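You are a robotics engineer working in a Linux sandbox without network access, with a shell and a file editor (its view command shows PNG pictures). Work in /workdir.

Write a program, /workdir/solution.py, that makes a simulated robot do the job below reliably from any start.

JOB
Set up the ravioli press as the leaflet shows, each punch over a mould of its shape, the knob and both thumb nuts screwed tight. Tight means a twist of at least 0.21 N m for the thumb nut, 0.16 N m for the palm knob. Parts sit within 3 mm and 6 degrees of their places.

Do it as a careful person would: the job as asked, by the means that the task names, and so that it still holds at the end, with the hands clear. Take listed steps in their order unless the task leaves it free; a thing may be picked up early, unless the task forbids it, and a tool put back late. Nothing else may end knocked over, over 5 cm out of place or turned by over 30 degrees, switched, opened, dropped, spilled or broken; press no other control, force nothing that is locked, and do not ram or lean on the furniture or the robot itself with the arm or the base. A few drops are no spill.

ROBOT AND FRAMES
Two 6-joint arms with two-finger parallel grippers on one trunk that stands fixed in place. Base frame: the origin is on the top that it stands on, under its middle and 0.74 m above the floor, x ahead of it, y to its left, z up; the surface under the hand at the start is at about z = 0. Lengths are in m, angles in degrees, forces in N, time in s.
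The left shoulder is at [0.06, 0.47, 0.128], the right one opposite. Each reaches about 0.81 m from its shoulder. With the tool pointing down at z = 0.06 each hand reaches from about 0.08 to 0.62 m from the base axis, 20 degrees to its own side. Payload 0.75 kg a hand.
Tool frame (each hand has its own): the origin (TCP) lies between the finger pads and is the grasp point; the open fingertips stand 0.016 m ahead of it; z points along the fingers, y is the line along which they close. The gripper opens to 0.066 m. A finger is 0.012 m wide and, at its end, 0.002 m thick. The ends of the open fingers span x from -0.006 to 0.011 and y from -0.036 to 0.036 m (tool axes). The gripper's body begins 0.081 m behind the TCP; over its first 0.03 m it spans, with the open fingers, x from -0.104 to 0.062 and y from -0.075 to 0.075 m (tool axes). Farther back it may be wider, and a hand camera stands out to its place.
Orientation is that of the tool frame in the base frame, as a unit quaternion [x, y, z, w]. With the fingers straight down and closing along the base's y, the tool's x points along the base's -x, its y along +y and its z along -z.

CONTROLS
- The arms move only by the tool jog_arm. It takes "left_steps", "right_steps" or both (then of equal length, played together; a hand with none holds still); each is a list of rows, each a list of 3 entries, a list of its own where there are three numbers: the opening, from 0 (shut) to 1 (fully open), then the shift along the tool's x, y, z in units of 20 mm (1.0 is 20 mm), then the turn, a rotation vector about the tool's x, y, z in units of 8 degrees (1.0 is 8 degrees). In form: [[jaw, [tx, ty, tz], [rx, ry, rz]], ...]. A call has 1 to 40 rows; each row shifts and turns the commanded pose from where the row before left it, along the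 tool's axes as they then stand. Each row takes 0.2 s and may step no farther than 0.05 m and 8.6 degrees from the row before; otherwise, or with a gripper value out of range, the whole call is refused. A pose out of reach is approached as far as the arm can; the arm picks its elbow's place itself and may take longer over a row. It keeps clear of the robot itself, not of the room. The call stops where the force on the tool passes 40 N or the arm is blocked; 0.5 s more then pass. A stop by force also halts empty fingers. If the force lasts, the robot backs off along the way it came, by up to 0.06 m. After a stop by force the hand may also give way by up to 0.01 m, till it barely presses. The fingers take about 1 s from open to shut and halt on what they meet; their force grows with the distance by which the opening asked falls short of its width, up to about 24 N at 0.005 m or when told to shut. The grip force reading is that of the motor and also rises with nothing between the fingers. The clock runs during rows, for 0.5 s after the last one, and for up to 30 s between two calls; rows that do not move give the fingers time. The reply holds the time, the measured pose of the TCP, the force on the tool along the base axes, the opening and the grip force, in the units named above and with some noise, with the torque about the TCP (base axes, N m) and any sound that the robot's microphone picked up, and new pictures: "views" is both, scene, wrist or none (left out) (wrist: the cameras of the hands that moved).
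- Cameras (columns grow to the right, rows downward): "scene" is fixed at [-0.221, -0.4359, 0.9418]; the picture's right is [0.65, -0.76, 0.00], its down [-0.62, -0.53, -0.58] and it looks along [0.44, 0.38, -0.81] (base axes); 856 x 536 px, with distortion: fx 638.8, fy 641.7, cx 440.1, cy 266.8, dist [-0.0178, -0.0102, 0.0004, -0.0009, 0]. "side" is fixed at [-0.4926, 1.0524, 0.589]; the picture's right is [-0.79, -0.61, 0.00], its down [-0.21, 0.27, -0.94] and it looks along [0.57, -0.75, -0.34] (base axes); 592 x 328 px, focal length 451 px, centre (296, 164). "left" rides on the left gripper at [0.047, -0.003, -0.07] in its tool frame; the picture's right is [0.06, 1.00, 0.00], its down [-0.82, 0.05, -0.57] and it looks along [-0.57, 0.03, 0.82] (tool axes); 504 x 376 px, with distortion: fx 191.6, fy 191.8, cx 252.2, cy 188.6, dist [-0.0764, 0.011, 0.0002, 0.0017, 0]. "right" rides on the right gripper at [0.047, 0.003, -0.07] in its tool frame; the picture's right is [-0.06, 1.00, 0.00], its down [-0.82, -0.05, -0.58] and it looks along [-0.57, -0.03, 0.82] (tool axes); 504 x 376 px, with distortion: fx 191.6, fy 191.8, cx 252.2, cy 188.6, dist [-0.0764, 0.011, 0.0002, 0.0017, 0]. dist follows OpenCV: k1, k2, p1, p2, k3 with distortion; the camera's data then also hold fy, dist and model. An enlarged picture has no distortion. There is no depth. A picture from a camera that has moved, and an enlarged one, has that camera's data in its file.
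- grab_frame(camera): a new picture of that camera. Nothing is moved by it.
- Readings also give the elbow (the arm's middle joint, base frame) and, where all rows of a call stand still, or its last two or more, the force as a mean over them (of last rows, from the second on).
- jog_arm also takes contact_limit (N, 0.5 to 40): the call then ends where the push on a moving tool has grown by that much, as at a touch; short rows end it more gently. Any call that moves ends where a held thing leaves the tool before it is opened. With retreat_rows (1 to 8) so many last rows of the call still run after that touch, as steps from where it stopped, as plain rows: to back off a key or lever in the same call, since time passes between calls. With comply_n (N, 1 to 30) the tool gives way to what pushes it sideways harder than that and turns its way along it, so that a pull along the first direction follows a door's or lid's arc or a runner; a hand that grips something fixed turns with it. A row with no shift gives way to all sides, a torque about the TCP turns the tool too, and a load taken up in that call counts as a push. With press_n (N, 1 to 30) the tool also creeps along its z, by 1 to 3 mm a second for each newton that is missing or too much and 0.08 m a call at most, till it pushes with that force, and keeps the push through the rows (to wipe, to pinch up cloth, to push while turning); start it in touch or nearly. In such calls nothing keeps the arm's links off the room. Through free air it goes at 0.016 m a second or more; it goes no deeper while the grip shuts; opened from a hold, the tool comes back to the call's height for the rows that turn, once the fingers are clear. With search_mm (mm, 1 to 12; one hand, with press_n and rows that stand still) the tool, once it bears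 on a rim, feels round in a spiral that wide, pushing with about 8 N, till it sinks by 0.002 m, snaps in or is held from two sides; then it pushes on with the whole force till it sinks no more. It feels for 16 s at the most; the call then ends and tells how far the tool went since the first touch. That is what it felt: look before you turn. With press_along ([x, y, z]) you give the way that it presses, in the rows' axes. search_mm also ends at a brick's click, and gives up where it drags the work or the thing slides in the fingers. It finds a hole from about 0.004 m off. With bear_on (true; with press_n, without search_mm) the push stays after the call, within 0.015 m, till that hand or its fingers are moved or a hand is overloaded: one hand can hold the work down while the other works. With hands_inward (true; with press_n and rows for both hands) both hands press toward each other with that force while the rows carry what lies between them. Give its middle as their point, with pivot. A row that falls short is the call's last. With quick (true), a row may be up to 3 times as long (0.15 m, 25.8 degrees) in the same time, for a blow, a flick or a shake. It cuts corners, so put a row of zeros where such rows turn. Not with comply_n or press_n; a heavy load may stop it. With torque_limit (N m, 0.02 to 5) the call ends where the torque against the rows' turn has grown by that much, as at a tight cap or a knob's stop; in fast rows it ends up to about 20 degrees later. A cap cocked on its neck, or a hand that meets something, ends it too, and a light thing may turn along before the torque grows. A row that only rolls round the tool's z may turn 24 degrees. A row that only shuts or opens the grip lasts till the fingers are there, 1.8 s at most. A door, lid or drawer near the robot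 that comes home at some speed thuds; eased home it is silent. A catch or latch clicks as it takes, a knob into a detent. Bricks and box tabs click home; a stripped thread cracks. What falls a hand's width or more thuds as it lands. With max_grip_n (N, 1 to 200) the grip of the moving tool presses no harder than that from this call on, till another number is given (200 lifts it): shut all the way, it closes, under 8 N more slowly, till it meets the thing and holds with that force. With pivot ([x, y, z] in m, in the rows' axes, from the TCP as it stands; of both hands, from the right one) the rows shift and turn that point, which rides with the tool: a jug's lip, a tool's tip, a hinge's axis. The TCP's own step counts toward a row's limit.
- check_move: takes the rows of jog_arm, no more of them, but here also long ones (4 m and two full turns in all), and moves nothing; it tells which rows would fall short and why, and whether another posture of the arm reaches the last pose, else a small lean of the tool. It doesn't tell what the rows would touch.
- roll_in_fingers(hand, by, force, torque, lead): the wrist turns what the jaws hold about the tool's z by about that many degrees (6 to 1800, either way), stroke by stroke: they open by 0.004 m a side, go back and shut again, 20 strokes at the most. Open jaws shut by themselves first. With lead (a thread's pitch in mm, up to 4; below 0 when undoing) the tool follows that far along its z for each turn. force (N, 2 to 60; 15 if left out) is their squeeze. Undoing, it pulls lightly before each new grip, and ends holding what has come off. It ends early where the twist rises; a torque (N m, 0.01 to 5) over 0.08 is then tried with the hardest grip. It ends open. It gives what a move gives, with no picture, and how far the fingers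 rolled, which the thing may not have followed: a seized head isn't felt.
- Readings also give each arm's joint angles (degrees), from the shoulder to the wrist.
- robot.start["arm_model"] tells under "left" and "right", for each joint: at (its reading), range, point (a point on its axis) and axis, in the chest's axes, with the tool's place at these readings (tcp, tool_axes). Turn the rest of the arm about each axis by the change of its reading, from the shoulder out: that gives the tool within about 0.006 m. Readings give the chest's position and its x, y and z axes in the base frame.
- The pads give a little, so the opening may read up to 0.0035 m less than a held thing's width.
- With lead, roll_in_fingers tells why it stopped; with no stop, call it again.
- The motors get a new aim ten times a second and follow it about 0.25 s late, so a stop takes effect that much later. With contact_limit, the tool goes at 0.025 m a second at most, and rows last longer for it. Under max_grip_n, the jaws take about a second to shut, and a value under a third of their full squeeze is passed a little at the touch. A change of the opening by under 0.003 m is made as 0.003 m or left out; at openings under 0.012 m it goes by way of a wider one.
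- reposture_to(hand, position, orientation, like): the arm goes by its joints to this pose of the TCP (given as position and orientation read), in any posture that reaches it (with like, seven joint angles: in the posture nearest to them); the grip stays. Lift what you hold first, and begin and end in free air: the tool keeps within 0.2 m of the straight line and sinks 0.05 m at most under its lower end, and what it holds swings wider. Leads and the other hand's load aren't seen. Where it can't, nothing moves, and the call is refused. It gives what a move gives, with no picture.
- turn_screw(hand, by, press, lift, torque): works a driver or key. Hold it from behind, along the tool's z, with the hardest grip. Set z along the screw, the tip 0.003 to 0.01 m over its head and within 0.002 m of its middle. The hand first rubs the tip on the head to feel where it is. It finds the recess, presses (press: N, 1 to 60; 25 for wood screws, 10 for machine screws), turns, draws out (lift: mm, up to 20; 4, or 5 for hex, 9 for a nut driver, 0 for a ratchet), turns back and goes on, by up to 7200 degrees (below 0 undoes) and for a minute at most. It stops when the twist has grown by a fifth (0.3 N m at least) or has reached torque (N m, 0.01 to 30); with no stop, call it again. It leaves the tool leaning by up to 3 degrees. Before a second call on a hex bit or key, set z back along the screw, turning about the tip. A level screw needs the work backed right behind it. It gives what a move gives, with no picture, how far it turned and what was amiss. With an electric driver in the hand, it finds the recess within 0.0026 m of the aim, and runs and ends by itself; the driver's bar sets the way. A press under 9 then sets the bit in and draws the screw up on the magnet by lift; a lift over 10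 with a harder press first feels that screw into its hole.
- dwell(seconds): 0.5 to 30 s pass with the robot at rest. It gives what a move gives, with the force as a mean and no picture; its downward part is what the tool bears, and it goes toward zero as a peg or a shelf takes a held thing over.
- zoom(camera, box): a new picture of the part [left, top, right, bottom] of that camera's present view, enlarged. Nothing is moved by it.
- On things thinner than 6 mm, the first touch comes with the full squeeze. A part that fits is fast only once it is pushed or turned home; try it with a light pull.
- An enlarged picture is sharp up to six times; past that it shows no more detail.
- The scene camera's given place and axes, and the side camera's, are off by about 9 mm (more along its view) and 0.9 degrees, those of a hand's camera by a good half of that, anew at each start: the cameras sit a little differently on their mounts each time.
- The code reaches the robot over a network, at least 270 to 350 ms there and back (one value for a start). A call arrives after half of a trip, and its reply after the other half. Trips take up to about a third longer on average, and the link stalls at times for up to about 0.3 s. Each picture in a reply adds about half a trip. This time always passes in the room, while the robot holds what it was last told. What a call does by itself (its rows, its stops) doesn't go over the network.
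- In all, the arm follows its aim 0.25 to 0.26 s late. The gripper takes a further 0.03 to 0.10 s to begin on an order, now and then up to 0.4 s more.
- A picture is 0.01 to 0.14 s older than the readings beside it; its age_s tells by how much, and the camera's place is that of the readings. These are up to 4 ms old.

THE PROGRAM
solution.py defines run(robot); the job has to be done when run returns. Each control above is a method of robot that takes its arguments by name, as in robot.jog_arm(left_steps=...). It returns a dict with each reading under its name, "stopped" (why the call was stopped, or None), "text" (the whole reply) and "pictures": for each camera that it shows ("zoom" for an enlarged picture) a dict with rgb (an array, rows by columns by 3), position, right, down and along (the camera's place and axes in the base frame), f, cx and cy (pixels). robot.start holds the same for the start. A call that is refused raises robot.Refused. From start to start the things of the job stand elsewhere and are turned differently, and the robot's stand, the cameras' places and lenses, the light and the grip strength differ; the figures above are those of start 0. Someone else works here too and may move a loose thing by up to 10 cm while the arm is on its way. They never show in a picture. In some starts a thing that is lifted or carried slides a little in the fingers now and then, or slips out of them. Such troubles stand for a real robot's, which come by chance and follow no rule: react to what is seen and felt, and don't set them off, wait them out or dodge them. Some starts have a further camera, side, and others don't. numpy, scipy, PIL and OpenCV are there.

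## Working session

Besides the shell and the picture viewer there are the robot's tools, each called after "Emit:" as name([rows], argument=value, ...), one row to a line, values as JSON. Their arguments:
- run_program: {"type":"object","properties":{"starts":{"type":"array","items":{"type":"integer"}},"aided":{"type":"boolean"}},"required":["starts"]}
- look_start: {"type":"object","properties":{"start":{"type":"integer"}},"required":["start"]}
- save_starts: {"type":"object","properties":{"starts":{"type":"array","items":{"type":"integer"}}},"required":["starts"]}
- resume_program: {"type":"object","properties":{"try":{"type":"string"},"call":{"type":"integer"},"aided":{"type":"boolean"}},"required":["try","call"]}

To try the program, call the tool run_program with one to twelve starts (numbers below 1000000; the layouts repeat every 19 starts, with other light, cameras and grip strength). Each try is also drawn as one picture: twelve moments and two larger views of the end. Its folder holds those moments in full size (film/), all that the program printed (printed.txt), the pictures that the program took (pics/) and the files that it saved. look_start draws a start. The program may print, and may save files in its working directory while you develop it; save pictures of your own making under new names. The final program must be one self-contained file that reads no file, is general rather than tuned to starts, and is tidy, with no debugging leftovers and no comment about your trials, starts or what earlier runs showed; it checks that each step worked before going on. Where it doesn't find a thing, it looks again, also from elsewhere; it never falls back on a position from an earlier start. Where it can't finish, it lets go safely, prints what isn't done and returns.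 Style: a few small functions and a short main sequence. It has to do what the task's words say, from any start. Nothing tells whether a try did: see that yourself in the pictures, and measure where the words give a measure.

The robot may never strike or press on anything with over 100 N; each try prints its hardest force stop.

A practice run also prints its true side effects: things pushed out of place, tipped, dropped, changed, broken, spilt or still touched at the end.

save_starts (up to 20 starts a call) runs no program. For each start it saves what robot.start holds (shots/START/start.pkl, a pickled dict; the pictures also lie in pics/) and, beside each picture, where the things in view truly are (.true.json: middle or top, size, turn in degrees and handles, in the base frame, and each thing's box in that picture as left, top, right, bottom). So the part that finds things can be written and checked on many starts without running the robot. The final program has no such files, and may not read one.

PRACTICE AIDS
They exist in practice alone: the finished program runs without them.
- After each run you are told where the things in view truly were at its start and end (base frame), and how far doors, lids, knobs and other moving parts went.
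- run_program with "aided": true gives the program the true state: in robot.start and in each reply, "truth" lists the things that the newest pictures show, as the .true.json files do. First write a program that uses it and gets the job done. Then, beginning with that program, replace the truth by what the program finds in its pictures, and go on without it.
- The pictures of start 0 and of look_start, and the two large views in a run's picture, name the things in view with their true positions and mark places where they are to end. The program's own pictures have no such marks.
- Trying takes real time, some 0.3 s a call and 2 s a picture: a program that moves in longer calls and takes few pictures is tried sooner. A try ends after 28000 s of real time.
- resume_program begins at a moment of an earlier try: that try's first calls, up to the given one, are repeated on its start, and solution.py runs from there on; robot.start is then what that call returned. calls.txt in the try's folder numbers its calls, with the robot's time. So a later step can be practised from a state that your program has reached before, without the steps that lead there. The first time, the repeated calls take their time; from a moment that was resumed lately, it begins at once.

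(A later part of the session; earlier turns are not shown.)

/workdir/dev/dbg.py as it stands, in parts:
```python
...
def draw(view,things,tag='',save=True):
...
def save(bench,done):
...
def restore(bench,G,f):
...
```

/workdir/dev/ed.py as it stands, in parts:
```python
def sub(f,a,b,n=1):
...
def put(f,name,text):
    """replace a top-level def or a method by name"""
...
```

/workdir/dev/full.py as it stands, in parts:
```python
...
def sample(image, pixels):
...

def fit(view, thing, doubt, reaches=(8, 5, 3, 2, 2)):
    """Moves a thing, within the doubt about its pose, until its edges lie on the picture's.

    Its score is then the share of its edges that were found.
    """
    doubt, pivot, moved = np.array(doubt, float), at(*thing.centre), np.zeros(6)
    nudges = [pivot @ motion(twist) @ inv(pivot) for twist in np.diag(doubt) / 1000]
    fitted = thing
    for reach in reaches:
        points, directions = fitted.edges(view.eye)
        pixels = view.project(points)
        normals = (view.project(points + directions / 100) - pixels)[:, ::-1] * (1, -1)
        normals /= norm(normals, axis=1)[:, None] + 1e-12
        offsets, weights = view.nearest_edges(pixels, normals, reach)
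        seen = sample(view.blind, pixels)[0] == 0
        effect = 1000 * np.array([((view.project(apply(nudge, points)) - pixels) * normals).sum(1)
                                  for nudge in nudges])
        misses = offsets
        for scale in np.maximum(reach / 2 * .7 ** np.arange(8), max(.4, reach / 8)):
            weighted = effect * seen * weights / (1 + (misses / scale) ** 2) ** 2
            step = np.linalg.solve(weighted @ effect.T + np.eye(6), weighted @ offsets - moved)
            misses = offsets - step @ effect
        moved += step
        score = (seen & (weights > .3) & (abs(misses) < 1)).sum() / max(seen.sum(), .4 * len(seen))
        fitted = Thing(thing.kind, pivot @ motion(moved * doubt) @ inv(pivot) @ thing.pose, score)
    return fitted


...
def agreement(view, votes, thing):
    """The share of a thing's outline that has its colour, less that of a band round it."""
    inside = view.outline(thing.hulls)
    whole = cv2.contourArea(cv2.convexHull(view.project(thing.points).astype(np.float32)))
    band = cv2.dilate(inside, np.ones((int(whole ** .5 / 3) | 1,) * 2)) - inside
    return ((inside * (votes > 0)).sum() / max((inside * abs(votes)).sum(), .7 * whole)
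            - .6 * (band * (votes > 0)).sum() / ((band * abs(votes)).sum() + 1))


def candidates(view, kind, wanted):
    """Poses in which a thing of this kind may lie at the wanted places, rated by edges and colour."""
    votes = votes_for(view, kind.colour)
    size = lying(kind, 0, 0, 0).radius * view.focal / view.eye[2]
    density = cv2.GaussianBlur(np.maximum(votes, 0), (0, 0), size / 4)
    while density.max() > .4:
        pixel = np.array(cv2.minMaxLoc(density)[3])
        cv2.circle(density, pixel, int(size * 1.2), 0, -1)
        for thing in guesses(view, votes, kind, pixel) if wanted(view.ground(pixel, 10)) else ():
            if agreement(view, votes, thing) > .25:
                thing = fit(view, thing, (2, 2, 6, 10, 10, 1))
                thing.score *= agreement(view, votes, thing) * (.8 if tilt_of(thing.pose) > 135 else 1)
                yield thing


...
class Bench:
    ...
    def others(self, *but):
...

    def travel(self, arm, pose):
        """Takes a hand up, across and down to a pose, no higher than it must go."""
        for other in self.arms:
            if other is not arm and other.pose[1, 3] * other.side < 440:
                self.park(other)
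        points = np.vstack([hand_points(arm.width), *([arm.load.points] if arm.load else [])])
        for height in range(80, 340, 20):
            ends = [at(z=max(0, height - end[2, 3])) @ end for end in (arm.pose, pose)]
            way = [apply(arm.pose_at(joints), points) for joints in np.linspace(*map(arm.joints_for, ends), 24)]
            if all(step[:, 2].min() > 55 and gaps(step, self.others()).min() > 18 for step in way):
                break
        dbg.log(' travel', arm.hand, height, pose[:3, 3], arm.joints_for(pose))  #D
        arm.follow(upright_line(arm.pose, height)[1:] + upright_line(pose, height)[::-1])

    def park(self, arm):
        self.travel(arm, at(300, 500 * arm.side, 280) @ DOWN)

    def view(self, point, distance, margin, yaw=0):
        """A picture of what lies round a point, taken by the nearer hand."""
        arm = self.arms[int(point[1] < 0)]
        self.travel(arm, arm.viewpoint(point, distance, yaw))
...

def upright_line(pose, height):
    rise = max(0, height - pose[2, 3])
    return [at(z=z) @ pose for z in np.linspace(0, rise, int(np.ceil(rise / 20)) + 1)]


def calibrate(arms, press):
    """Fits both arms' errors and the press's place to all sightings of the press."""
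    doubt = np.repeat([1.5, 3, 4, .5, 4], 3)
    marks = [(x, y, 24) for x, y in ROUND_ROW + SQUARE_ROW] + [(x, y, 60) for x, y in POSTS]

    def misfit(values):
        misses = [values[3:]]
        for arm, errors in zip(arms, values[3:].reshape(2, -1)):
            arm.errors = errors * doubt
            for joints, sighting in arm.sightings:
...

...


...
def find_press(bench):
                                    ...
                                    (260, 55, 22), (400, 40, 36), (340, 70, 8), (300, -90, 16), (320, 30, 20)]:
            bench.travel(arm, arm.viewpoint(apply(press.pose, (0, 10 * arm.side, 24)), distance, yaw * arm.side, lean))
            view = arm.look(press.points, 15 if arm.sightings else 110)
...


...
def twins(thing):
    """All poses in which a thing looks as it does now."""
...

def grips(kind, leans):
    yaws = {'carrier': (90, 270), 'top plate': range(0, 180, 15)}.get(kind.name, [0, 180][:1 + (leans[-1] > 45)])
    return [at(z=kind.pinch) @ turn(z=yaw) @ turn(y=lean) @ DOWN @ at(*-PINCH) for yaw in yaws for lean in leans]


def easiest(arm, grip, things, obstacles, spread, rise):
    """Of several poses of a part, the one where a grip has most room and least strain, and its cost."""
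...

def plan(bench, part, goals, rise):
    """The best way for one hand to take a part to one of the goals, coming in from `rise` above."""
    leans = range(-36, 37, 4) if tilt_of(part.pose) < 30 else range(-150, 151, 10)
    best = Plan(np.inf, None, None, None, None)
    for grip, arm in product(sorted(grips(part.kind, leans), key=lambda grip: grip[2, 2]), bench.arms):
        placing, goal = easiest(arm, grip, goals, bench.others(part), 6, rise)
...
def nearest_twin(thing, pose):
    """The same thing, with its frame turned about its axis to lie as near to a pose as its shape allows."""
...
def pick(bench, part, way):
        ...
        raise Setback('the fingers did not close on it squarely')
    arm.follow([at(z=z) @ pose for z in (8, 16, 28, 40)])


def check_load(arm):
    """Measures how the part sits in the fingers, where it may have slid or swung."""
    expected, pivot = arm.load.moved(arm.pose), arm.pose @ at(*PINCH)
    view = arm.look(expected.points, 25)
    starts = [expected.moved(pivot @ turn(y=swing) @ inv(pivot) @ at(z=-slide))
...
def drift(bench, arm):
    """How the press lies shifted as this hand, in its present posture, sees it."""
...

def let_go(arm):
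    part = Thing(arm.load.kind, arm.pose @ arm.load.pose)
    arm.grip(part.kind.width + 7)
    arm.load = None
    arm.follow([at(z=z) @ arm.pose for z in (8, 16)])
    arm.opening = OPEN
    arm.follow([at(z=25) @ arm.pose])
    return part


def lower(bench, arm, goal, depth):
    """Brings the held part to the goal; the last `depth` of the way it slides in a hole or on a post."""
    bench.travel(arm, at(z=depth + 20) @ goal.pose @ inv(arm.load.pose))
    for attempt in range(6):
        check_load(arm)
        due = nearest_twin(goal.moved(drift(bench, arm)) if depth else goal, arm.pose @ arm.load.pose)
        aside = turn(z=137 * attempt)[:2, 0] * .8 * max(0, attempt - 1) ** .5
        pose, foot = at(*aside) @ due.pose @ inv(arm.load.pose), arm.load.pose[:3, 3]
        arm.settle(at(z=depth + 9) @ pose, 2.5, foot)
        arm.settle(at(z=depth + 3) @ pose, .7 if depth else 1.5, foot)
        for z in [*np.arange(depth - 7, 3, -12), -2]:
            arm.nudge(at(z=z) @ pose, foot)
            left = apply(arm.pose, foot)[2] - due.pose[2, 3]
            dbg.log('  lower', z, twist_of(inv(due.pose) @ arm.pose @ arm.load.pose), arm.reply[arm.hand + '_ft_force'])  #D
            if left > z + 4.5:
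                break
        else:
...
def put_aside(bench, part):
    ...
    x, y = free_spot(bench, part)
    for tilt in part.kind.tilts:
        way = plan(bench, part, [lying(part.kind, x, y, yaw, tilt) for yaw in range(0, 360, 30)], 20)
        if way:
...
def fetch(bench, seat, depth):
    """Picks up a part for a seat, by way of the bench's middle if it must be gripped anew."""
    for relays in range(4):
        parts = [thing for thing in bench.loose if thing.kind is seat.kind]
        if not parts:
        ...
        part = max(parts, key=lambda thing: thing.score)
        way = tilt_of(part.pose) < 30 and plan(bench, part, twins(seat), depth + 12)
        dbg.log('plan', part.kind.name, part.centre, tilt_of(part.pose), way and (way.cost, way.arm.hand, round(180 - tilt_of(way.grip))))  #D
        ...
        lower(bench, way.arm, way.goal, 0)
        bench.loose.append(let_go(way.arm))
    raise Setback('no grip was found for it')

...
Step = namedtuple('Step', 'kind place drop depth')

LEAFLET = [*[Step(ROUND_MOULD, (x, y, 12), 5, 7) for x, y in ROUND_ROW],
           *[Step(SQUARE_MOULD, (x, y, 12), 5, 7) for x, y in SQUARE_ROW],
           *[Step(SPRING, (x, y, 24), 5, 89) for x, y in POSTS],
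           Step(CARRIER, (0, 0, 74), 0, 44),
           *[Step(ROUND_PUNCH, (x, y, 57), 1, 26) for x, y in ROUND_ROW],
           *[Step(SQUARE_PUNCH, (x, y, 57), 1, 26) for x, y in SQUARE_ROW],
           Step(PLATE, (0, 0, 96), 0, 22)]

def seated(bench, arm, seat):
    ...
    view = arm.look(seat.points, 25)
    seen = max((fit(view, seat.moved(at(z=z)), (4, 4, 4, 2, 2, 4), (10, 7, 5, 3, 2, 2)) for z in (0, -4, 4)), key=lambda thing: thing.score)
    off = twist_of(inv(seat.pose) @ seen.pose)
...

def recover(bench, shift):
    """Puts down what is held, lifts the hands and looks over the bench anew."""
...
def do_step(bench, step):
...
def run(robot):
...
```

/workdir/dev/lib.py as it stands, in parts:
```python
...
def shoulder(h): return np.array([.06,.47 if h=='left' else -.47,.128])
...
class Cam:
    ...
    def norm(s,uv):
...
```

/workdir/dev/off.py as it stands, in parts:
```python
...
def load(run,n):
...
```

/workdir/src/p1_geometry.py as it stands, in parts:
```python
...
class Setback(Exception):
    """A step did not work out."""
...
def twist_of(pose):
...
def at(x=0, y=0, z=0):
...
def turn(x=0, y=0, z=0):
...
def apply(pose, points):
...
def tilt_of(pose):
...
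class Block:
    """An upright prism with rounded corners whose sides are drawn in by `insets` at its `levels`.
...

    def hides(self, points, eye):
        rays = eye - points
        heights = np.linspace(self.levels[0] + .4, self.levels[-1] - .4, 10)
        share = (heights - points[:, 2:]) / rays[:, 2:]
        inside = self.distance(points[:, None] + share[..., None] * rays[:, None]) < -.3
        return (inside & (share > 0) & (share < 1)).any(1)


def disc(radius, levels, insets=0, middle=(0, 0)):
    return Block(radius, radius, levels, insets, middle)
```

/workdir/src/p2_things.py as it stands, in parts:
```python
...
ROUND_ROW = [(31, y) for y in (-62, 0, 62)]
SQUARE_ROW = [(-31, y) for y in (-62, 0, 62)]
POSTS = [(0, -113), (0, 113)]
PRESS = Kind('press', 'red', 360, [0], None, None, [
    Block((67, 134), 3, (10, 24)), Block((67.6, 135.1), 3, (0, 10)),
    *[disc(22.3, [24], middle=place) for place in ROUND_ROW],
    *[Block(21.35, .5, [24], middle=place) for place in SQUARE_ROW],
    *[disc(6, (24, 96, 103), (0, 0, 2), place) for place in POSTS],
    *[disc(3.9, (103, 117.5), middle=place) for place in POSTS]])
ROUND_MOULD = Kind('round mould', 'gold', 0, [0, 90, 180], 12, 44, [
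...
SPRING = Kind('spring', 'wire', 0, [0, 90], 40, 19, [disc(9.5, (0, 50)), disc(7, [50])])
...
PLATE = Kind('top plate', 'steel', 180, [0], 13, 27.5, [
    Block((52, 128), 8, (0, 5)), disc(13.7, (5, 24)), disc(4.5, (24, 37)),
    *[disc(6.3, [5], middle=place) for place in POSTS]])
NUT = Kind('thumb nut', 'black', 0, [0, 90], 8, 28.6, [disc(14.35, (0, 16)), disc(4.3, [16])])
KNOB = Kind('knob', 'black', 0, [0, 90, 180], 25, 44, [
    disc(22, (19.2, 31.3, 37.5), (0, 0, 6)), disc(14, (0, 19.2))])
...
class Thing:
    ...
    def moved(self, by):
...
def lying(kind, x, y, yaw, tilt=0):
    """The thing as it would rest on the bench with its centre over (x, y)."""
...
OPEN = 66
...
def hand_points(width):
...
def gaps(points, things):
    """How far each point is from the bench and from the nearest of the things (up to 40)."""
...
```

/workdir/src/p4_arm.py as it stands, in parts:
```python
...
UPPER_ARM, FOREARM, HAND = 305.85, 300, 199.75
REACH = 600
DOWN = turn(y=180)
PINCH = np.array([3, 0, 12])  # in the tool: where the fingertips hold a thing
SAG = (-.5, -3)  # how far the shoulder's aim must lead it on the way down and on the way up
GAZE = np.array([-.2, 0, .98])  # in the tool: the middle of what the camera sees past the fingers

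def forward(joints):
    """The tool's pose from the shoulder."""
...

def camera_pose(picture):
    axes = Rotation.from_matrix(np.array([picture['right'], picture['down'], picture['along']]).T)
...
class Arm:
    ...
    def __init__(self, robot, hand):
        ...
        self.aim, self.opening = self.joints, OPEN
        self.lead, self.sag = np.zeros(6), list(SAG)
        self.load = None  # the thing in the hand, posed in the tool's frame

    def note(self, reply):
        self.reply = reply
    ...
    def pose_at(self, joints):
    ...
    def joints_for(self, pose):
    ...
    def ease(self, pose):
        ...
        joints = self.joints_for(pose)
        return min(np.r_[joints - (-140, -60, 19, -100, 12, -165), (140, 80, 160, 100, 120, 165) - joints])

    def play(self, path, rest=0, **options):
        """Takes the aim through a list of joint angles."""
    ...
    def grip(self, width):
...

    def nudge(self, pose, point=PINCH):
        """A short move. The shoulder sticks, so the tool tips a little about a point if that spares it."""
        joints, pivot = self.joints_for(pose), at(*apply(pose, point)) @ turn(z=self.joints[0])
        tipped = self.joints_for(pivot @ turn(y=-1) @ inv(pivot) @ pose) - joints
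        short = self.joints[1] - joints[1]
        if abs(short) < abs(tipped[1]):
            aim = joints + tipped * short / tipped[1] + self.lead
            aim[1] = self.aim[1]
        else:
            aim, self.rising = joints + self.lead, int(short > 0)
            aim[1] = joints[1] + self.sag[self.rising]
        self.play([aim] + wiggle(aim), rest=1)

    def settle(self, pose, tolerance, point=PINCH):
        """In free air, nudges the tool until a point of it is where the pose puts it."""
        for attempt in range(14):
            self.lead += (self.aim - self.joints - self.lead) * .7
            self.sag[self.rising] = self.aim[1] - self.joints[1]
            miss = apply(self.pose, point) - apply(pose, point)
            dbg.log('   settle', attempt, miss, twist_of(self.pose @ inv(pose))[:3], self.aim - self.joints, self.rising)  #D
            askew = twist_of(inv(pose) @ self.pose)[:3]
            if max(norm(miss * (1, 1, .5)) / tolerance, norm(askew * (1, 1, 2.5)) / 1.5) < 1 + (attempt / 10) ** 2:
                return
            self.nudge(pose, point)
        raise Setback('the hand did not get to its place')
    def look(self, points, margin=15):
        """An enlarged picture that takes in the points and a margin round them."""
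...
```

```bash
cd /workdir && python - <<'E'
import sys; sys.path.insert(0,'dev')
from ed import *
sub(2,'''    Block((67, 134), 3, (10, 24)), Block((67.6, 135.1), 3, (0, 10)),
    *[disc(22.3, [24], middle=place) for place in ROUND_ROW],
    *[Block(21.35, .5, [24], middle=place) for place in SQUARE_ROW],
    *[disc(6, (24, 96, 103), (0, 0, 2), place) for place in POSTS],
    *[disc(3.9, (103, 117.5), middle=place) for place in POSTS]])''','''    Block((67, 134), 3, (8, 22)), Block((67.8, 135.1), 3, (0, 8)),
    *[disc(22.3, [22], middle=place) for place in ROUND_ROW],
    *[Block(21.35, .5, [22], middle=place) for place in SQUARE_ROW],
    *[disc(6, (22, 94, 101), (0, 0, 2), place) for place in POSTS],
    *[disc(3.9, (101, 115.5), middle=place) for place in POSTS]])''')
put(2,'edges','''
    def hides(self, points, eye):
        points, eye = apply(inv(self.pose), points), apply(inv(self.pose), eye)
        return np.any([block.hides(points, eye) for block in self.kind.blocks if block.solid], axis=0)

    def edges(self, eye):
        """Points on the edges that the eye sees, and the edges' directions there."""
        edges = [block.edges(apply(inv(self.pose), eye)) for block in self.kind.blocks]
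        points, directions = map(np.vstack, zip(*edges))
        points, directions = apply(self.pose, points), directions @ self.pose[:3, :3].T
        seen = ~self.hides(points, eye)
        return points[seen], directions[seen]
''')
sub(3,"def fit(view, thing, doubt, reaches=(8, 5, 3, 2, 2)):","def fit(view, thing, doubt, reaches=(10, 7, 5, 3, 2, 2), behind=None):")
sub(3,'''np.zeros(6)
    nudges =''','''np.zeros(6)
    if thing.kind is SPRING:  # a coil has too many edges to tell its tilt and height by
        doubt[[0, 1, 5]] = .01
    nudges =''')
sub(3,'''        seen = sample(view.blind, pixels)[0] == 0
''','''        seen = sample(view.blind, pixels)[0] == 0
        if behind:
            seen &= ~behind.hides(points, view.eye)
''')
sub(3,"thing = fit(view, thing, (2, 2, 6, 10, 10, 1))","thing = fit(view, thing, (2, 2, 6, 10, 10, 1), (8, 5, 3, 2, 2))")
sub(3,".7 * whole)",".7 * min(whole, inside.size / 6))")
sub(5,"marks = [(x, y, 24)","marks = [(x, y, 22)")
sub(5,"10 * arm.side, 24)","10 * arm.side, 22)")
# arms
sub(4,'''SAG = (-.5, -3)  # how far the shoulder's aim must lead it on the way down and on the way up
''','')
put(4,'wiggle','''
def lead(joints, ways):
    """How far the motors' aim must lead joints that turn these ways, for weight and friction."""
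    reach = norm(forward(joints)[:2, 3])
    return ways * (.05, .15 + reach / 700, .3, 0, .08, 0) + (0, 1.1 - reach / 300, 0, 0, 0, 0)
''')
sub(4,'''        self.lead, self.sag = np.zeros(6), list(SAG)
        self.load''','''        self.ways, self.bias = np.zeros(6), np.zeros(6)  # how the joints last turned; their further lead
        self.load''')
put(4,'follow','''
    def follow(self, path):
        """Takes the joints through a list of angles. A slight roll to and fro at the end lets them creep home."""
        aims = [self.aim]
        for before, joints in zip([self.joints, *path], path):
            self.ways = np.where(abs(joints - before) > .15, np.sign(joints - before), self.ways)
            aims.append(joints + lead(joints, self.ways) + self.bias)
        last = aims[-2] - aims[-1]
        slowing = [aims[-1] + last * share * min(1, 25 / (norm(last) + .01)) for share in (.4, .1)]
        self.play(aims[1:-1] + slowing + [aims[-1] + (0, 0, 0, 0, 0, 1.2), aims[-1]], rest=1)

    def rise(self, by):
        self.follow([self.joints_for(pose) for pose in upright_line(self.pose, by)[1:]])

    def relax(self):
        """Ceases to push on whatever the tool touches."""
        self.ways = np.zeros(6)
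        self.play([self.joints + lead(self.joints, self.ways) + self.bias])
''')
put(4,'nudge','''
    def nudge(self, pose, point=PINCH):
        """A short move. The shoulder sticks, so the tool tips a little about a point if that spares it."""
        surprise = self.aim - self.joints - lead(self.joints, self.ways) - self.bias
        self.bias = self.bias + surprise * (.8, 1, .6, .5, .5, .5)
        joints, pivot = self.joints_for(pose), at(*apply(pose, point)) @ turn(z=self.joints[0])
        tipped = self.joints_for(pivot @ turn(y=-1) @ inv(pivot) @ pose) - joints
        short = self.joints[1] - joints[1]
        self.follow([joints + tipped * short / tipped[1] if abs(short) < abs(tipped[1]) else joints])

    def sink(self, pose, point):
        """Goes straight down to a pose, pushing lightly where it sticks. Returns how far it stayed short."""
        bias, goal, push = self.bias, apply(pose, point)[2], 0
        short = apply(self.pose, point)[2] - goal
        while short > 1 and push < 18:
            due = max(short - 10, -1)
            self.nudge(at(z=due) @ pose, point)
            short = apply(self.pose, point)[2] - goal
            push = max(0, push + short - due - .5)
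            dbg.log('   sink', due, push, apply(self.pose, point) - apply(pose, point), twist_of(self.pose @ inv(pose))[:3], self.reply[self.hand + '_ft_force'][2])  #D
        self.bias = bias
        self.relax()
        return short
''')
sub(5,'''def upright_line(pose, height):
    rise = max(0, height - pose[2, 3])
    return [at(z=z) @ pose for z in np.linspace(0, rise, int(np.ceil(rise / 20)) + 1)]


''','')
sub(4,'''def camera_pose(''','''def upright_line(pose, rise):
    """Poses straight up from a pose, in steps that are short at first."""
    return [at(z=z ** 1.5) @ pose for z in np.linspace(0, rise ** (2 / 3), int(np.ceil(rise ** (2 / 3) / 3)) + 1)]


def camera_pose(''')
put(5,'travel','''
    def travel(self, arm, pose):
        """Takes a hand to a pose, with the other hand out of its way."""
        other = self.arms[arm is self.arms[0]]
        if other.pose[1, 3] * other.side < 440:
            self.park(other)
        self.cross(arm, pose)

    def cross(self, arm, pose):
        """Takes a hand up, across and down to a pose, no higher than it must go."""
        points = np.vstack([hand_points(arm.width), *([arm.load.points] if arm.load else [])])
        for height in range(80, 340, 20):
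            up, down = ([arm.joints_for(step) for step in upright_line(end, max(0, height - end[2, 3]))]
                        for end in (arm.pose, pose))
            way = [apply(arm.pose_at(joints), points) for joints in np.linspace(up[-1], down[-1], 24)]
            if all(step[:, 2].min() > 55 and gaps(step, self.others()).min() > 18 for step in way):
                break
        dbg.log(' travel', arm.hand, height, pose[:3, 3], arm.joints_for(pose))  #D
        arm.follow(up[1:] + down[::-1])
''')
sub(5,"self.travel(arm, at(300, 500","self.cross(arm, at(300, 500")
sub(6,"    arm.follow([at(z=z) @ pose for z in (8, 16, 28, 40)])\n","    arm.rise(35)\n")
put(6,'let_go','''
def let_go(arm):
    part = Thing(arm.load.kind, arm.pose @ arm.load.pose)
    arm.grip(part.kind.width + 8)
    arm.load = None
    arm.rise(20)
    arm.opening = OPEN
    arm.rise(20)
    return part
''')
put(6,'lower','''
def lower(bench, arm, goal, depth):
    """Brings the held part to the goal; the last `depth` of the way it slides in a hole or on a post."""
    bench.travel(arm, at(z=depth + 20) @ goal.pose @ inv(arm.load.pose))
    for attempt in range(6):
        check_load(arm)
        due = nearest_twin(goal.moved(drift(bench, arm)) if depth else goal, arm.pose @ arm.load.pose)
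        aside = turn(z=137 * attempt)[:2, 0] * .8 * max(0, attempt - 1) ** .5
        pose, foot = at(*aside) @ due.pose @ inv(arm.load.pose), arm.load.pose[:3, 3]
        arm.settle(at(z=depth + 9) @ pose, 2.5, foot)
        arm.settle(at(z=depth + 3) @ pose, .7 if depth else 1.5, foot)
        if arm.sink(pose, foot) < 3:
            return
        arm.rise(max(5, pose[2, 3] + depth + 15 - arm.pose[2, 3]))
    raise Setback('it did not go in')
''')
sub(6,'''    expected, pivot = arm.load.moved(arm.pose), arm.pose @ at(*PINCH)
''','''    if arm.load.kind is SPRING:
        return
    expected, pivot = arm.load.moved(arm.pose), arm.pose @ at(*PINCH)
''')
sub(7,"(x, y, 12), 5, 7)","(x, y, 12), 4, 6)",0)
sub(7,"(x, y, 24), 5, 89)","(x, y, 22), 8, 92)")
sub(7,"(0, 0, 74)","(0, 0, 72)"); sub(7,"(x, y, 57)","(x, y, 55)",0); sub(7,"(0, 0, 96)","(0, 0, 94)")
sub(7,"(4, 4, 4, 2, 2, 4), (10, 7, 5, 3, 2, 2))","(4, 4, 4, 2, 2, 4), behind=bench.press)")
E
python dev/build.py
```

```text
995 lines
```

Emit:
run_program(starts=[69,78,83,85])

```text
start 69: the program crashed; ended at 140 s after 61 calls; force stops 0; side effects: none; picture: runs/015_start69/film.png
truly, at the start (base frame, m): round mould middle [0.238, -0.005, 0.01], turned 130.0 degrees; round punch middle [0.416, -0.153, 0.019], turned -131.0 degrees; round mould middle [0.158, -0.04, 0.01], turned -175.0 degrees; round punch middle [0.489, -0.014, 0.019], turned 179.0 degrees; round mould middle [0.132, -0.252, 0.01], turned 102.0 degrees; round punch middle [0.606, -0.289, 0.019], turned 127.0 degrees; square mould middle [0.206, -0.168, 0.01], turned 176.0 degrees; square punch middle [0.317, -0.162, 0.019], turned -46.0 degrees; square mould middle [0.279, -0.296, 0.01], turned 93.0 degrees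; square punch middle [0.184, -0.405, 0.019], turned -88.0 degrees; square mould middle [0.559, -0.364, 0.01], turned -78.0 degrees; square punch middle [0.282, -0.371, 0.019], turned -24.0 degrees; punch carrier middle [0.163, 0.295, 0.011], turned 1.0 degrees; top plate middle [0.532, 0.318, 0.019], turned -171.0 degrees; coil spring middle [0.193, 0.186, 0.025], turned 158.0 degrees; coil spring middle [0.286, 0.16, 0.025], turned 123.0 degrees
truly, at the end (base frame, m): round mould middle [0.238, -0.005, 0.01], turned 130.0 degrees; round punch middle [0.416, -0.153, 0.019], turned -131.0 degrees; round mould middle [0.158, -0.04, 0.01], turned -175.0 degrees; round punch middle [0.489, -0.014, 0.019], turned 179.0 degrees; round mould middle [0.132, -0.252, 0.01], turned 102.0 degrees; round punch middle [0.606, -0.289, 0.019], turned 127.0 degrees; square mould middle [0.206, -0.168, 0.01], turned 176.0 degrees; square punch middle [0.317, -0.162, 0.019], turned -46.0 degrees; square mould middle [0.279, -0.296, 0.01], turned 93.0 degrees; square punch middle [0.184, -0.405, 0.019], turned -88.0 degrees; square mould middle [0.559, -0.364, 0.01], turned -78.0 degrees; square punch middle [0.282, -0.371, 0.019], turned -24.0 degrees; punch carrier middle [0.163, 0.295, 0.011], turned 1.0 degrees; top plate middle [0.532, 0.318, 0.019], turned -171.0 degrees; coil spring middle [0.193, 0.186, 0.025], turned 158.0 degrees; coil spring middle [0.286, 0.16, 0.025], turned 123.0 degrees
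Traceback (most recent call last):
  File "solution.py", line 994, in run
    do_step(bench, LEAFLET[number])
    ~~~~~~~^^^^^^^^^^^^^^^^^^^^^^^^
  File "solution.py", line 974, in do_step
    way = fetch(bench, seat.moved(at(z=step.drop)), step.depth)
  File "solution.py", line 924, in fetch
    pick(bench, part, way)
    ~~~~^^^^^^^^^^^^^^^^^^
  File "solution.py", line 840, in pick
    arm.settle(at(z=seen.bounds[1, 2] - apply(pose, PINCH)[2] + 12) @ pose, 2)
    ~~~~~~~~~~^^^^^^^^^^^^^^^^^^^^^^^^^^^^^^^^^^^^^^^^^^^^^^^^^^^^^^^^^^^^^^^^
  File "solution.py", line 582, in settle
    self.lead += (self.aim - self.joints - self.lead) * .7
    ^^^^^^^^^
AttributeError: 'Arm' object has no attribute 'lead'. Did you mean: 'load'?

start 78: the program crashed; ended at 145 s after 62 calls; force stops 0; side effects: none; picture: runs/015_start78/film.png
truly, at the start (base frame, m): round mould middle [0.202, -0.021, 0.01], turned -58.0 degrees; round punch middle [0.65, -0.279, 0.019], turned -72.0 degrees; round mould middle [0.1, -0.306, 0.01], turned -174.0 degrees; round punch middle [0.476, -0.305, 0.021], turned -90.0 degrees; round mould middle [0.323, -0.364, 0.01], turned -84.0 degrees; round punch middle [0.561, -0.299, 0.019], turned 117.0 degrees; square mould middle [0.337, -0.214, 0.01], turned -12.0 degrees; square punch middle [0.476, -0.243, 0.021], turned -90.0 degrees; square mould middle [0.221, -0.224, 0.01], turned -12.0 degrees; square punch middle [0.072, -0.239, 0.019], turned 152.0 degrees; square mould middle [0.268, -0.294, 0.01], turned -16.0 degrees; square punch middle [0.429, -0.17, 0.019], turned 107.0 degrees; punch carrier middle [0.19, 0.274, 0.011], turned -100.0 degrees; top plate middle [0.457, 0.317, 0.019], turned -89.0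 degrees; coil spring middle [0.486, 0.055, 0.025], turned 113.0 degrees; coil spring middle [0.212, -0.084, 0.025], turned 149.0 degrees
truly, at the end (base frame, m): round mould middle [0.202, -0.021, 0.01], turned -58.0 degrees; round punch middle [0.65, -0.279, 0.019], turned -72.0 degrees; round mould middle [0.1, -0.306, 0.01], turned -174.0 degrees; round punch middle [0.476, -0.305, 0.021], turned -90.0 degrees; round mould middle [0.323, -0.364, 0.01], turned -84.0 degrees; round punch middle [0.561, -0.299, 0.019], turned 117.0 degrees; square mould middle [0.337, -0.214, 0.01], turned -12.0 degrees; square punch middle [0.476, -0.243, 0.021], turned -90.0 degrees; square mould middle [0.221, -0.224, 0.01], turned -12.0 degrees; square punch middle [0.072, -0.239, 0.019], turned 152.0 degrees; square mould middle [0.268, -0.294, 0.01], turned -16.0 degrees; square punch middle [0.429, -0.17, 0.019], turned 107.0 degrees; punch carrier middle [0.19, 0.274, 0.011], turned -100.0 degrees; top plate middle [0.457, 0.317, 0.019], turned -89.0 degrees; coil spring middle [0.486, 0.055, 0.025], turned 113.0 degrees; coil spring middle [0.212, -0.084, 0.025], turned 149.0 degrees
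Traceback (most recent call last):
  File "solution.py", line 994, in run
    do_step(bench, LEAFLET[number])
    ~~~~~~~^^^^^^^^^^^^^^^^^^^^^^^^
  File "solution.py", line 974, in do_step
    way = fetch(bench, seat.moved(at(z=step.drop)), step.depth)
  File "solution.py", line 924, in fetch
    pick(bench, part, way)
    ~~~~^^^^^^^^^^^^^^^^^^
  File "solution.py", line 840, in pick
    arm.settle(at(z=seen.bounds[1, 2] - apply(pose, PINCH)[2] + 12) @ pose, 2)
    ~~~~~~~~~~^^^^^^^^^^^^^^^^^^^^^^^^^^^^^^^^^^^^^^^^^^^^^^^^^^^^^^^^^^^^^^^^
  File "solution.py", line 582, in settle
    self.lead += (self.aim - self.joints - self.lead) * .7
    ^^^^^^^^^
AttributeError: 'Arm' object has no attribute 'lead'. Did you mean: 'load'?

start 83: the program crashed; ended at 141 s after 61 calls; force stops 0; side effects: none; picture: runs/015_start83/film.png
truly, at the start (base frame, m): round mould middle [0.144, -0.004, 0.01], turned -108.0 degrees; round punch middle [0.63, -0.394, 0.019], turned -117.0 degrees; round mould middle [0.319, -0.21, 0.01], turned -20.0 degrees; round punch middle [0.18, -0.407, 0.019], turned -13.0 degrees; round mould middle [0.616, -0.258, 0.01], turned 162.0 degrees; round punch middle [0.183, -0.086, 0.019], turned 72.0 degrees; square mould middle [0.094, -0.217, 0.01], turned 46.0 degrees; square punch middle [0.545, -0.245, 0.019], turned 7.0 degrees; square mould middle [0.238, -0.206, 0.01], turned -97.0 degrees; square punch middle [0.292, -0.003, 0.019], turned 67.0 degrees; square mould middle [0.193, -0.306, 0.01], turned 24.0 degrees; square punch middle [0.357, -0.386, 0.019], turned -135.0 degrees; punch carrier middle [0.356, 0.326, 0.011], turned -82.0 degrees; top plate middle [0.511, 0.381, 0.019], turned 95.0 degrees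; coil spring middle [0.197, 0.063, 0.025], turned -86.0 degrees; coil spring middle [0.149, 0.291, 0.025], turned 47.0 degrees
truly, at the end (base frame, m): round mould middle [0.144, -0.004, 0.01], turned -108.0 degrees; round punch middle [0.63, -0.394, 0.019], turned -117.0 degrees; round mould middle [0.319, -0.21, 0.01], turned -20.0 degrees; round punch middle [0.18, -0.407, 0.019], turned -13.0 degrees; round mould middle [0.616, -0.258, 0.01], turned 162.0 degrees; round punch middle [0.183, -0.086, 0.019], turned 72.0 degrees; square mould middle [0.094, -0.217, 0.01], turned 46.0 degrees; square punch middle [0.545, -0.245, 0.019], turned 7.0 degrees; square mould middle [0.238, -0.206, 0.01], turned -97.0 degrees; square punch middle [0.292, -0.003, 0.019], turned 67.0 degrees; square mould middle [0.193, -0.306, 0.01], turned 24.0 degrees; square punch middle [0.357, -0.386, 0.019], turned -135.0 degrees; punch carrier middle [0.356, 0.326, 0.011], turned -82.0 degrees; top plate middle [0.511, 0.381, 0.019], turned 95.0 degrees; coil spring middle [0.197, 0.063, 0.025], turned -86.0 degrees; coil spring middle [0.149, 0.291, 0.025], turned 47.0 degrees
Traceback (most recent call last):
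  File "solution.py", line 994, in run
    do_step(bench, LEAFLET[number])
    ~~~~~~~^^^^^^^^^^^^^^^^^^^^^^^^
  File "solution.py", line 974, in do_step
    way = fetch(bench, seat.moved(at(z=step.drop)), step.depth)
  File "solution.py", line 924, in fetch
    pick(bench, part, way)
    ~~~~^^^^^^^^^^^^^^^^^^
  File "solution.py", line 840, in pick
    arm.settle(at(z=seen.bounds[1, 2] - apply(pose, PINCH)[2] + 12) @ pose, 2)
    ~~~~~~~~~~^^^^^^^^^^^^^^^^^^^^^^^^^^^^^^^^^^^^^^^^^^^^^^^^^^^^^^^^^^^^^^^^
  File "solution.py", line 582, in settle
    self.lead += (self.aim - self.joints - self.lead) * .7
    ^^^^^^^^^
AttributeError: 'Arm' object has no attribute 'lead'. Did you mean: 'load'?

start 85: the program crashed; ended at 142 s after 62 calls; force stops 0; side effects: none; picture: runs/015_start85/film.png
truly, at the start (base frame, m): round mould middle [0.116, -0.106, 0.01], turned -94.0 degrees; round punch middle [0.548, -0.308, 0.019], turned -176.0 degrees; round mould middle [0.394, -0.181, 0.01], turned 0.0 degrees; round punch middle [0.643, -0.273, 0.019], turned 91.0 degrees; round mould middle [0.306, -0.192, 0.01], turned 6.0 degrees; round punch middle [0.477, -0.305, 0.021], turned -53.0 degrees; square mould middle [0.307, -0.404, 0.01], turned 50.0 degrees; square punch middle [0.484, -0.164, 0.019], turned -88.0 degrees; square mould middle [0.288, -0.274, 0.01], turned -14.0 degrees; square punch middle [0.25, -0.023, 0.019], turned -21.0 degrees; square mould middle [0.187, -0.364, 0.01], turned -110.0 degrees; square punch middle [0.625, -0.393, 0.019], turned -108.0 degrees; punch carrier middle [0.27, 0.352, 0.011], turned 96.0 degrees; top plate middle [0.456, 0.294, 0.019], turned -88.0 degrees; coil spring middle [0.259,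 -0.127, 0.025], turned -88.0 degrees; coil spring middle [0.176, -0.155, 0.025], turned -156.0 degrees
truly, at the end (base frame, m): round mould middle [0.116, -0.106, 0.01], turned -94.0 degrees; round punch middle [0.548, -0.308, 0.019], turned -176.0 degrees; round mould middle [0.394, -0.181, 0.01], turned 0.0 degrees; round punch middle [0.643, -0.273, 0.019], turned 91.0 degrees; round mould middle [0.306, -0.192, 0.01], turned 6.0 degrees; round punch middle [0.477, -0.305, 0.021], turned -53.0 degrees; square mould middle [0.307, -0.404, 0.01], turned 50.0 degrees; square punch middle [0.484, -0.164, 0.019], turned -88.0 degrees; square mould middle [0.288, -0.274, 0.01], turned -14.0 degrees; square punch middle [0.25, -0.023, 0.019], turned -21.0 degrees; square mould middle [0.187, -0.364, 0.01], turned -110.0 degrees; square punch middle [0.625, -0.393, 0.019], turned -108.0 degrees; punch carrier middle [0.27, 0.352, 0.011], turned 96.0 degrees; top plate middle [0.456, 0.294, 0.019], turned -88.0 degrees; coil spring middle [0.259, -0.127, 0.025], turned -88.0 degrees; coil spring middle [0.176, -0.155, 0.025], turned -156.0 degrees
Traceback (most recent call last):
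  File "solution.py", line 994, in run
    do_step(bench, LEAFLET[number])
    ~~~~~~~^^^^^^^^^^^^^^^^^^^^^^^^
  File "solution.py", line 974, in do_step
    way = fetch(bench, seat.moved(at(z=step.drop)), step.depth)
  File "solution.py", line 924, in fetch
    pick(bench, part, way)
    ~~~~^^^^^^^^^^^^^^^^^^
  File "solution.py", line 840, in pick
    arm.settle(at(z=seen.bounds[1, 2] - apply(pose, PINCH)[2] + 12) @ pose, 2)
    ~~~~~~~~~~^^^^^^^^^^^^^^^^^^^^^^^^^^^^^^^^^^^^^^^^^^^^^^^^^^^^^^^^^^^^^^^^
  File "solution.py", line 582, in settle
    self.lead += (self.aim - self.joints - self.lead) * .7
    ^^^^^^^^^
AttributeError: 'Arm' object has no attribute 'lead'. Did you mean: 'load'?
```

```bash
cd /workdir && python - <<'E'
import sys; sys.path.insert(0,'dev')
from ed import *
sub(4,'''            self.lead += (self.aim - self.joints - self.lead) * .7
            self.sag[self.rising] = self.aim[1] - self.joints[1]
''','')
E
cat > dev/mock.py <<'E'
"""smoke test: python dev/mock.py runs/X/s/58.pkl"""
import sys,os,pickle; sys.path.insert(0,'/workdir/dev')
import full as F, numpy as np, dbg
from full import *
state=os.path.abspath(sys.argv[1]); os.system('rm -rf /tmp/mock; mkdir /tmp/mock'); os.chdir('/tmp/mock')
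dbg.keep=lambda v:setattr(v,'n',0); dbg.draw=lambda *a:0
B=[]
class Robot:
    class Refused(Exception): pass
    start=pickle.load(open('/workdir/shots/0/start.pkl','rb'))
    def __init__(s): s.r={k:v for k,v in s.start.items() if k!='pictures'}; s.r.update(stopped=None,text='')
    def arm(s,h): return B[0].arms[h=='right']
    def jog_arm(s,left_steps=None,right_steps=None,**o):
        h='left' if left_steps else 'right'; a=s.arm(h); rows=left_steps or right_steps; assert 0<len(rows)<=40
        for r in rows: assert 0<=r[0]<=1 and norm(r[1])*20<=50 and (norm(r[2])*8<=8.6 or norm(r[2][:2])+norm(r[1])<1e-6 and abs(r[2][2])<=3),r
        q=a.aim-lead(a.aim,a.ways)+np.random.randn(6)*.03; P=a.shoulder@forward(q)
        near=min(B[0].loose,key=lambda t:norm(t.centre-a.pose[:3,3]))
        w=max(a.opening,(a.load or near).kind.width or 0)
        s.r.update({h+'_position':P[:3,3]/1000,h+'_orientation':Rotation.from_matrix(P[:3,:3]).as_quat(),h+'_gripper_width':w/1000}); s.r['clock']+=.2*len(rows)+.9
        return dict(s.r)
    def roll_in_fingers(s,**o): return {**s.r,'text':'the twist reached tight'}
    def zoom(s,camera,box):
        a=s.arm(camera); P=a.reading@a.mount
        return {**s.r,'pictures':{'zoom':dict(rgb=np.random.randint(0,255,(376,504,3),np.uint8),f=200,cx=252,cy=188,position=P[:3,3]/1000,right=P[:3,0],down=P[:3,1],along=P[:3,2])}}
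fit0,ag0=F.fit,F.agreement
def fit(v,t,*a,**k): fit0(v,t,*a,**k); return Thing(t.kind,t.pose,.9)
F.fit=fit; F.agreement=lambda *a:(ag0(*a),1)[1]; F.guesses=lambda *a:[]
def find(b): B.append(b); dbg.restore(b,vars(F),state)
F.find_press=find; F.survey=lambda *a:0
F.run(Robot()); print('calls',dbg.CALLS[0],'clock',dbg.LAST['clock']); os.system('grep -E "SETBACK|relay" log.txt | cut -c1-100| head')
E
python dev/build.py && time python dev/mock.py runs/015_start69/s/58.pkl; grep -h "cal \[" runs/015_start69/log.txt | tail -1;  grep -h "cal \[" runs/014_start69/log.txt | tail -1; grep -h found runs/015_start{78,85}/log.txt | sed 's/\. / /g;s/  */ /g'
```

```text
993 lines
[29 49s] cal [377.42  -3.2   -0.1 ] [0.19 0.25 0.21 0.22 0.23 0.16 0.18 0.1  0.2  0.22 0.36 0.4  0.22 0.23]
[29 43s] cal [375.85  -3.23  -0.19] [0.22 0.37 0.21 0.3  0.15 0.16 0.16 0.17 0.11 0.19 0.42 0.3  0.27 0.22]
[59 108s] found tray [ 315 -557 12.] t2 0.90; carrier [193 272 11.] t1 0.76; top plate [460 311 19.] t1 0.85; square mould [ 217 -227 10.] t1 0.82; round mould [ 318 -367 10.] t1 0.80; square mould [ 264 -297 10.] t1 0.77; square mould [ 332 -218 10.] t1 0.72; round mould [200 -24 10.] t1 0.68; round mould [ 96 -307 10.] t0 0.59; square punch [ 472 -249 19.] t1 0.94; round punch [ 556 -305 19.] t0 0.90; round punch [ 471 -310 19.] t1 0.85; square punch [ 425 -175 19.] t1 0.83; square punch [ 68 -240 19.] t1 0.83; round punch [ 645 -286 19.] t1 0.77; square punch [ 437 -385 19.] t0 0.32; square punch [ 398 -344 19.] t0 0.31; rack [ 440 -310 14.] t1 0.89; thumb nut [208 69 8.] t1 0.82; knob [470 -46 19.] t1 0.82; thumb nut [ 491 -136 8.] t0 0.78; spring [486 49 25.] t0 0.73; spring [209 -87 25.] t0 0.70;
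[59 103s] found tray [ 323 -550 12.] t1 0.97; carrier [264 355 10.] t0 0.80; top plate [450 298 16.] t1 0.94; square mould [ 306 -402 10.] t1 0.79; round mould [ 304 -191 10.] t1 0.76; square mould [ 287 -273 10.] t1 0.76; round mould [ 393 -178 10.] t1 0.75; square mould [ 186 -363 10.] t1 0.70; round mould [ 116 -106 10.] t1 0.70; round punch [ 548 -303 19.] t0 0.94; square punch [ 483 -160 19.] t1 0.94; round punch [ 477 -300 19.] t1 0.88; square punch [ 624 -388 19.] t1 0.88; square punch [248 -22 19.] t2 0.88; round punch [ 643 -268 19.] t1 0.81; square punch [ 441 -376 19.] t1 0.31; rack [ 444 -302 14.] t2 0.91; knob [240 141 18.] t0 0.95; thumb nut [147 48 8.] t1 0.91; thumb nut [ 83 -294 8.] t0 0.91; spring [ 259 -127 25.] t0 0.69; spring [ 174 -155 25.] t0 0.62;Traceback (most recent call last):
  File "/workdir/dev/mock.py", line 30, in <module>
    F.run(Robot()); print('calls',dbg.CALLS[0],'clock',dbg.LAST['clock']); os.system('grep -E "SETBACK|relay" log.txt | cut -c1-100| head')
    ~~~~~^^^^^^^^^
  File "/workdir/dev/full.py", line 992, in run
    do_step(bench, LEAFLET[number])
    ~~~~~~~^^^^^^^^^^^^^^^^^^^^^^^^
  File "/workdir/dev/full.py", line 972, in do_step
    way = fetch(bench, seat.moved(at(z=step.drop)), step.depth)
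  File "/workdir/dev/full.py", line 922, in fetch
    pick(bench, part, way)
    ~~~~^^^^^^^^^^^^^^^^^^
  File "/workdir/dev/full.py", line 838, in pick
    arm.settle(at(z=seen.bounds[1, 2] - apply(pose, PINCH)[2] + 12) @ pose, 2)
    ~~~~~~~~~~^^^^^^^^^^^^^^^^^^^^^^^^^^^^^^^^^^^^^^^^^^^^^^^^^^^^^^^^^^^^^^^^
  File "/workdir/dev/full.py", line 583, in settle
    dbg.log('   settle', attempt, miss, twist_of(self.pose @ inv(pose))[:3], self.aim - self.joints, self.rising)  #D
                                                                                                     ^^^^^^^^^^^
AttributeError: 'Arm' object has no attribute 'rising'

real	0m1.412s
user	0m1.537s
sys	0m0.036s
```

```bash
cd /workdir && sed -i 's/self.aim - self.joints, self.rising)/self.bias, self.ways[1:3])/' src/p4_arm.py && python dev/build.py && time python dev/mock.py runs/015_start78/s/59.pkl 2>&1 | tail -8
```

```text
993 lines
calls 387 clock 628.5999999999983
real	0m15.912s
user	0m15.879s
sys	0m0.183s
```

```bash
cd /workdir && python - <<'E'
import sys; sys.path.insert(0,'dev')
from ed import *
put(6,'grips','''
def grips(kind, leans):
    yaws = {'carrier': (90, 270), 'top plate': range(0, 180, 15)}.get(kind.name, [0, 180][:1 + (leans[-1] > 45)])
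    pinch = PINCH * (kind not in (NUT, KNOB), 1, 1)  # what is to be turned goes on the tool's axis
    return [at(z=kind.pinch) @ turn(z=yaw) @ turn(y=lean) @ DOWN @ at(*-pinch) for yaw in yaws for lean in leans]
''')
sub(6,"def plan(bench, part, goals, rise):","def plan(bench, part, goals, rise, leans):")
sub(6,'''    leans = range(-36, 37, 4) if tilt_of(part.pose) < 30 else range(-150, 151, 10)
    best =''','''    best =''')
sub(6,'''    for tilt in part.kind.tilts:
        way = plan(bench, part, [lying(part.kind, x, y, yaw, tilt) for yaw in range(0, 360, 30)], 20)''','''    leans = range(-36, 37, 4) if tilt_of(part.pose) < 30 else range(-150, 151, 10)
    for tilt in part.kind.tilts:
        way = plan(bench, part, [lying(part.kind, x, y, yaw, tilt) for yaw in range(0, 360, 30)], 20, leans)''')
sub(6,'''    for relays in range(4):
''','''    leans = {'thumb nut': [0], 'knob': range(-12, 13, 2)}.get(seat.kind.name, range(-36, 37, 4))
    for relays in range(4):
''')
sub(6,"twins(seat), depth + 12)","twins(seat), depth + 12, leans)")
sub(4,"(-140, -60, 19,","(-140, -60, 16,")
sub(4,"REACH = 600","REACH = 601")
sub(2,"[0, 90], 8, 28.6","[0, 90], 7, 28.6")
sub(7,"Step(PLATE, (0, 0, 94), 0, 22)]","""Step(PLATE, (0, 0, 94), 0, 22),
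           *[Step(NUT, (x, y, 99), 15, 2) for x, y in POSTS],
           Step(KNOB, (0, 0, 118), 11.5, 2)]""")
sub(7,'''def recover(''','''def screw(bench, arm, seat):
    for _ in range(10):
        arm.note(arm.robot.roll_in_fingers(hand=arm.hand, by=900, force=15, torque=.3, lead=1.25))
        arm.aim, arm.opening = arm.joints, arm.width
        dbg.log('ROLL', twist_of(inv(seat.pose) @ arm.pose)[3:], arm.joints, arm.width, arm.reply['clock'])
        dbg.draw(arm.look(seat.points, 25), [], 'roll')
        if 'twist' in arm.reply['text']:
            break


def recover(''')
sub(7,'''            let_go(way.arm)
''','''            if step.kind in (NUT, KNOB):
                dbg.save(bench, LEAFLET.index(step))
                screw(bench, way.arm, seat)
            let_go(way.arm)
''')
sub(7,'''        do_step(bench, LEAFLET[number])
''','''        try:
            do_step(bench, LEAFLET[number])
        except Setback as setback:
            return print('not done', number, setback)
''')
E
python dev/build.py && time python dev/mock.py runs/015_start85/s/59.pkl 2>&1 | tail -8; grep -E "plan (th|kn)" /tmp/mock/log.txt
```

```text
1013 lines
[267 10s] relay [150. -50.  19.] 0.00 9.87 right 0.00
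[427 18s] relay [230.   0.   8.] 0.00 8.06 right 8.00
calls 484 clock 834.699999999997
[406 16s] plan thumb nut [146.95  48.1    7.85] 0.88 (np.float64(4.896314336966986), 'right', 0)
[427 17s] plan thumb nut [  83.05 -293.57    8.15] 0.46 None
[443 18s] plan thumb nut [230.99  -0.29   6.99] 0.28 (np.float64(6.762705008016491), 'left', 0)
[464 19s] plan knob [239.66 140.92  18.18] 0.27 (np.float64(0.9028108674418792), 'left', 8)
real	0m20.613s
user	0m20.554s
sys	0m0.219s
```

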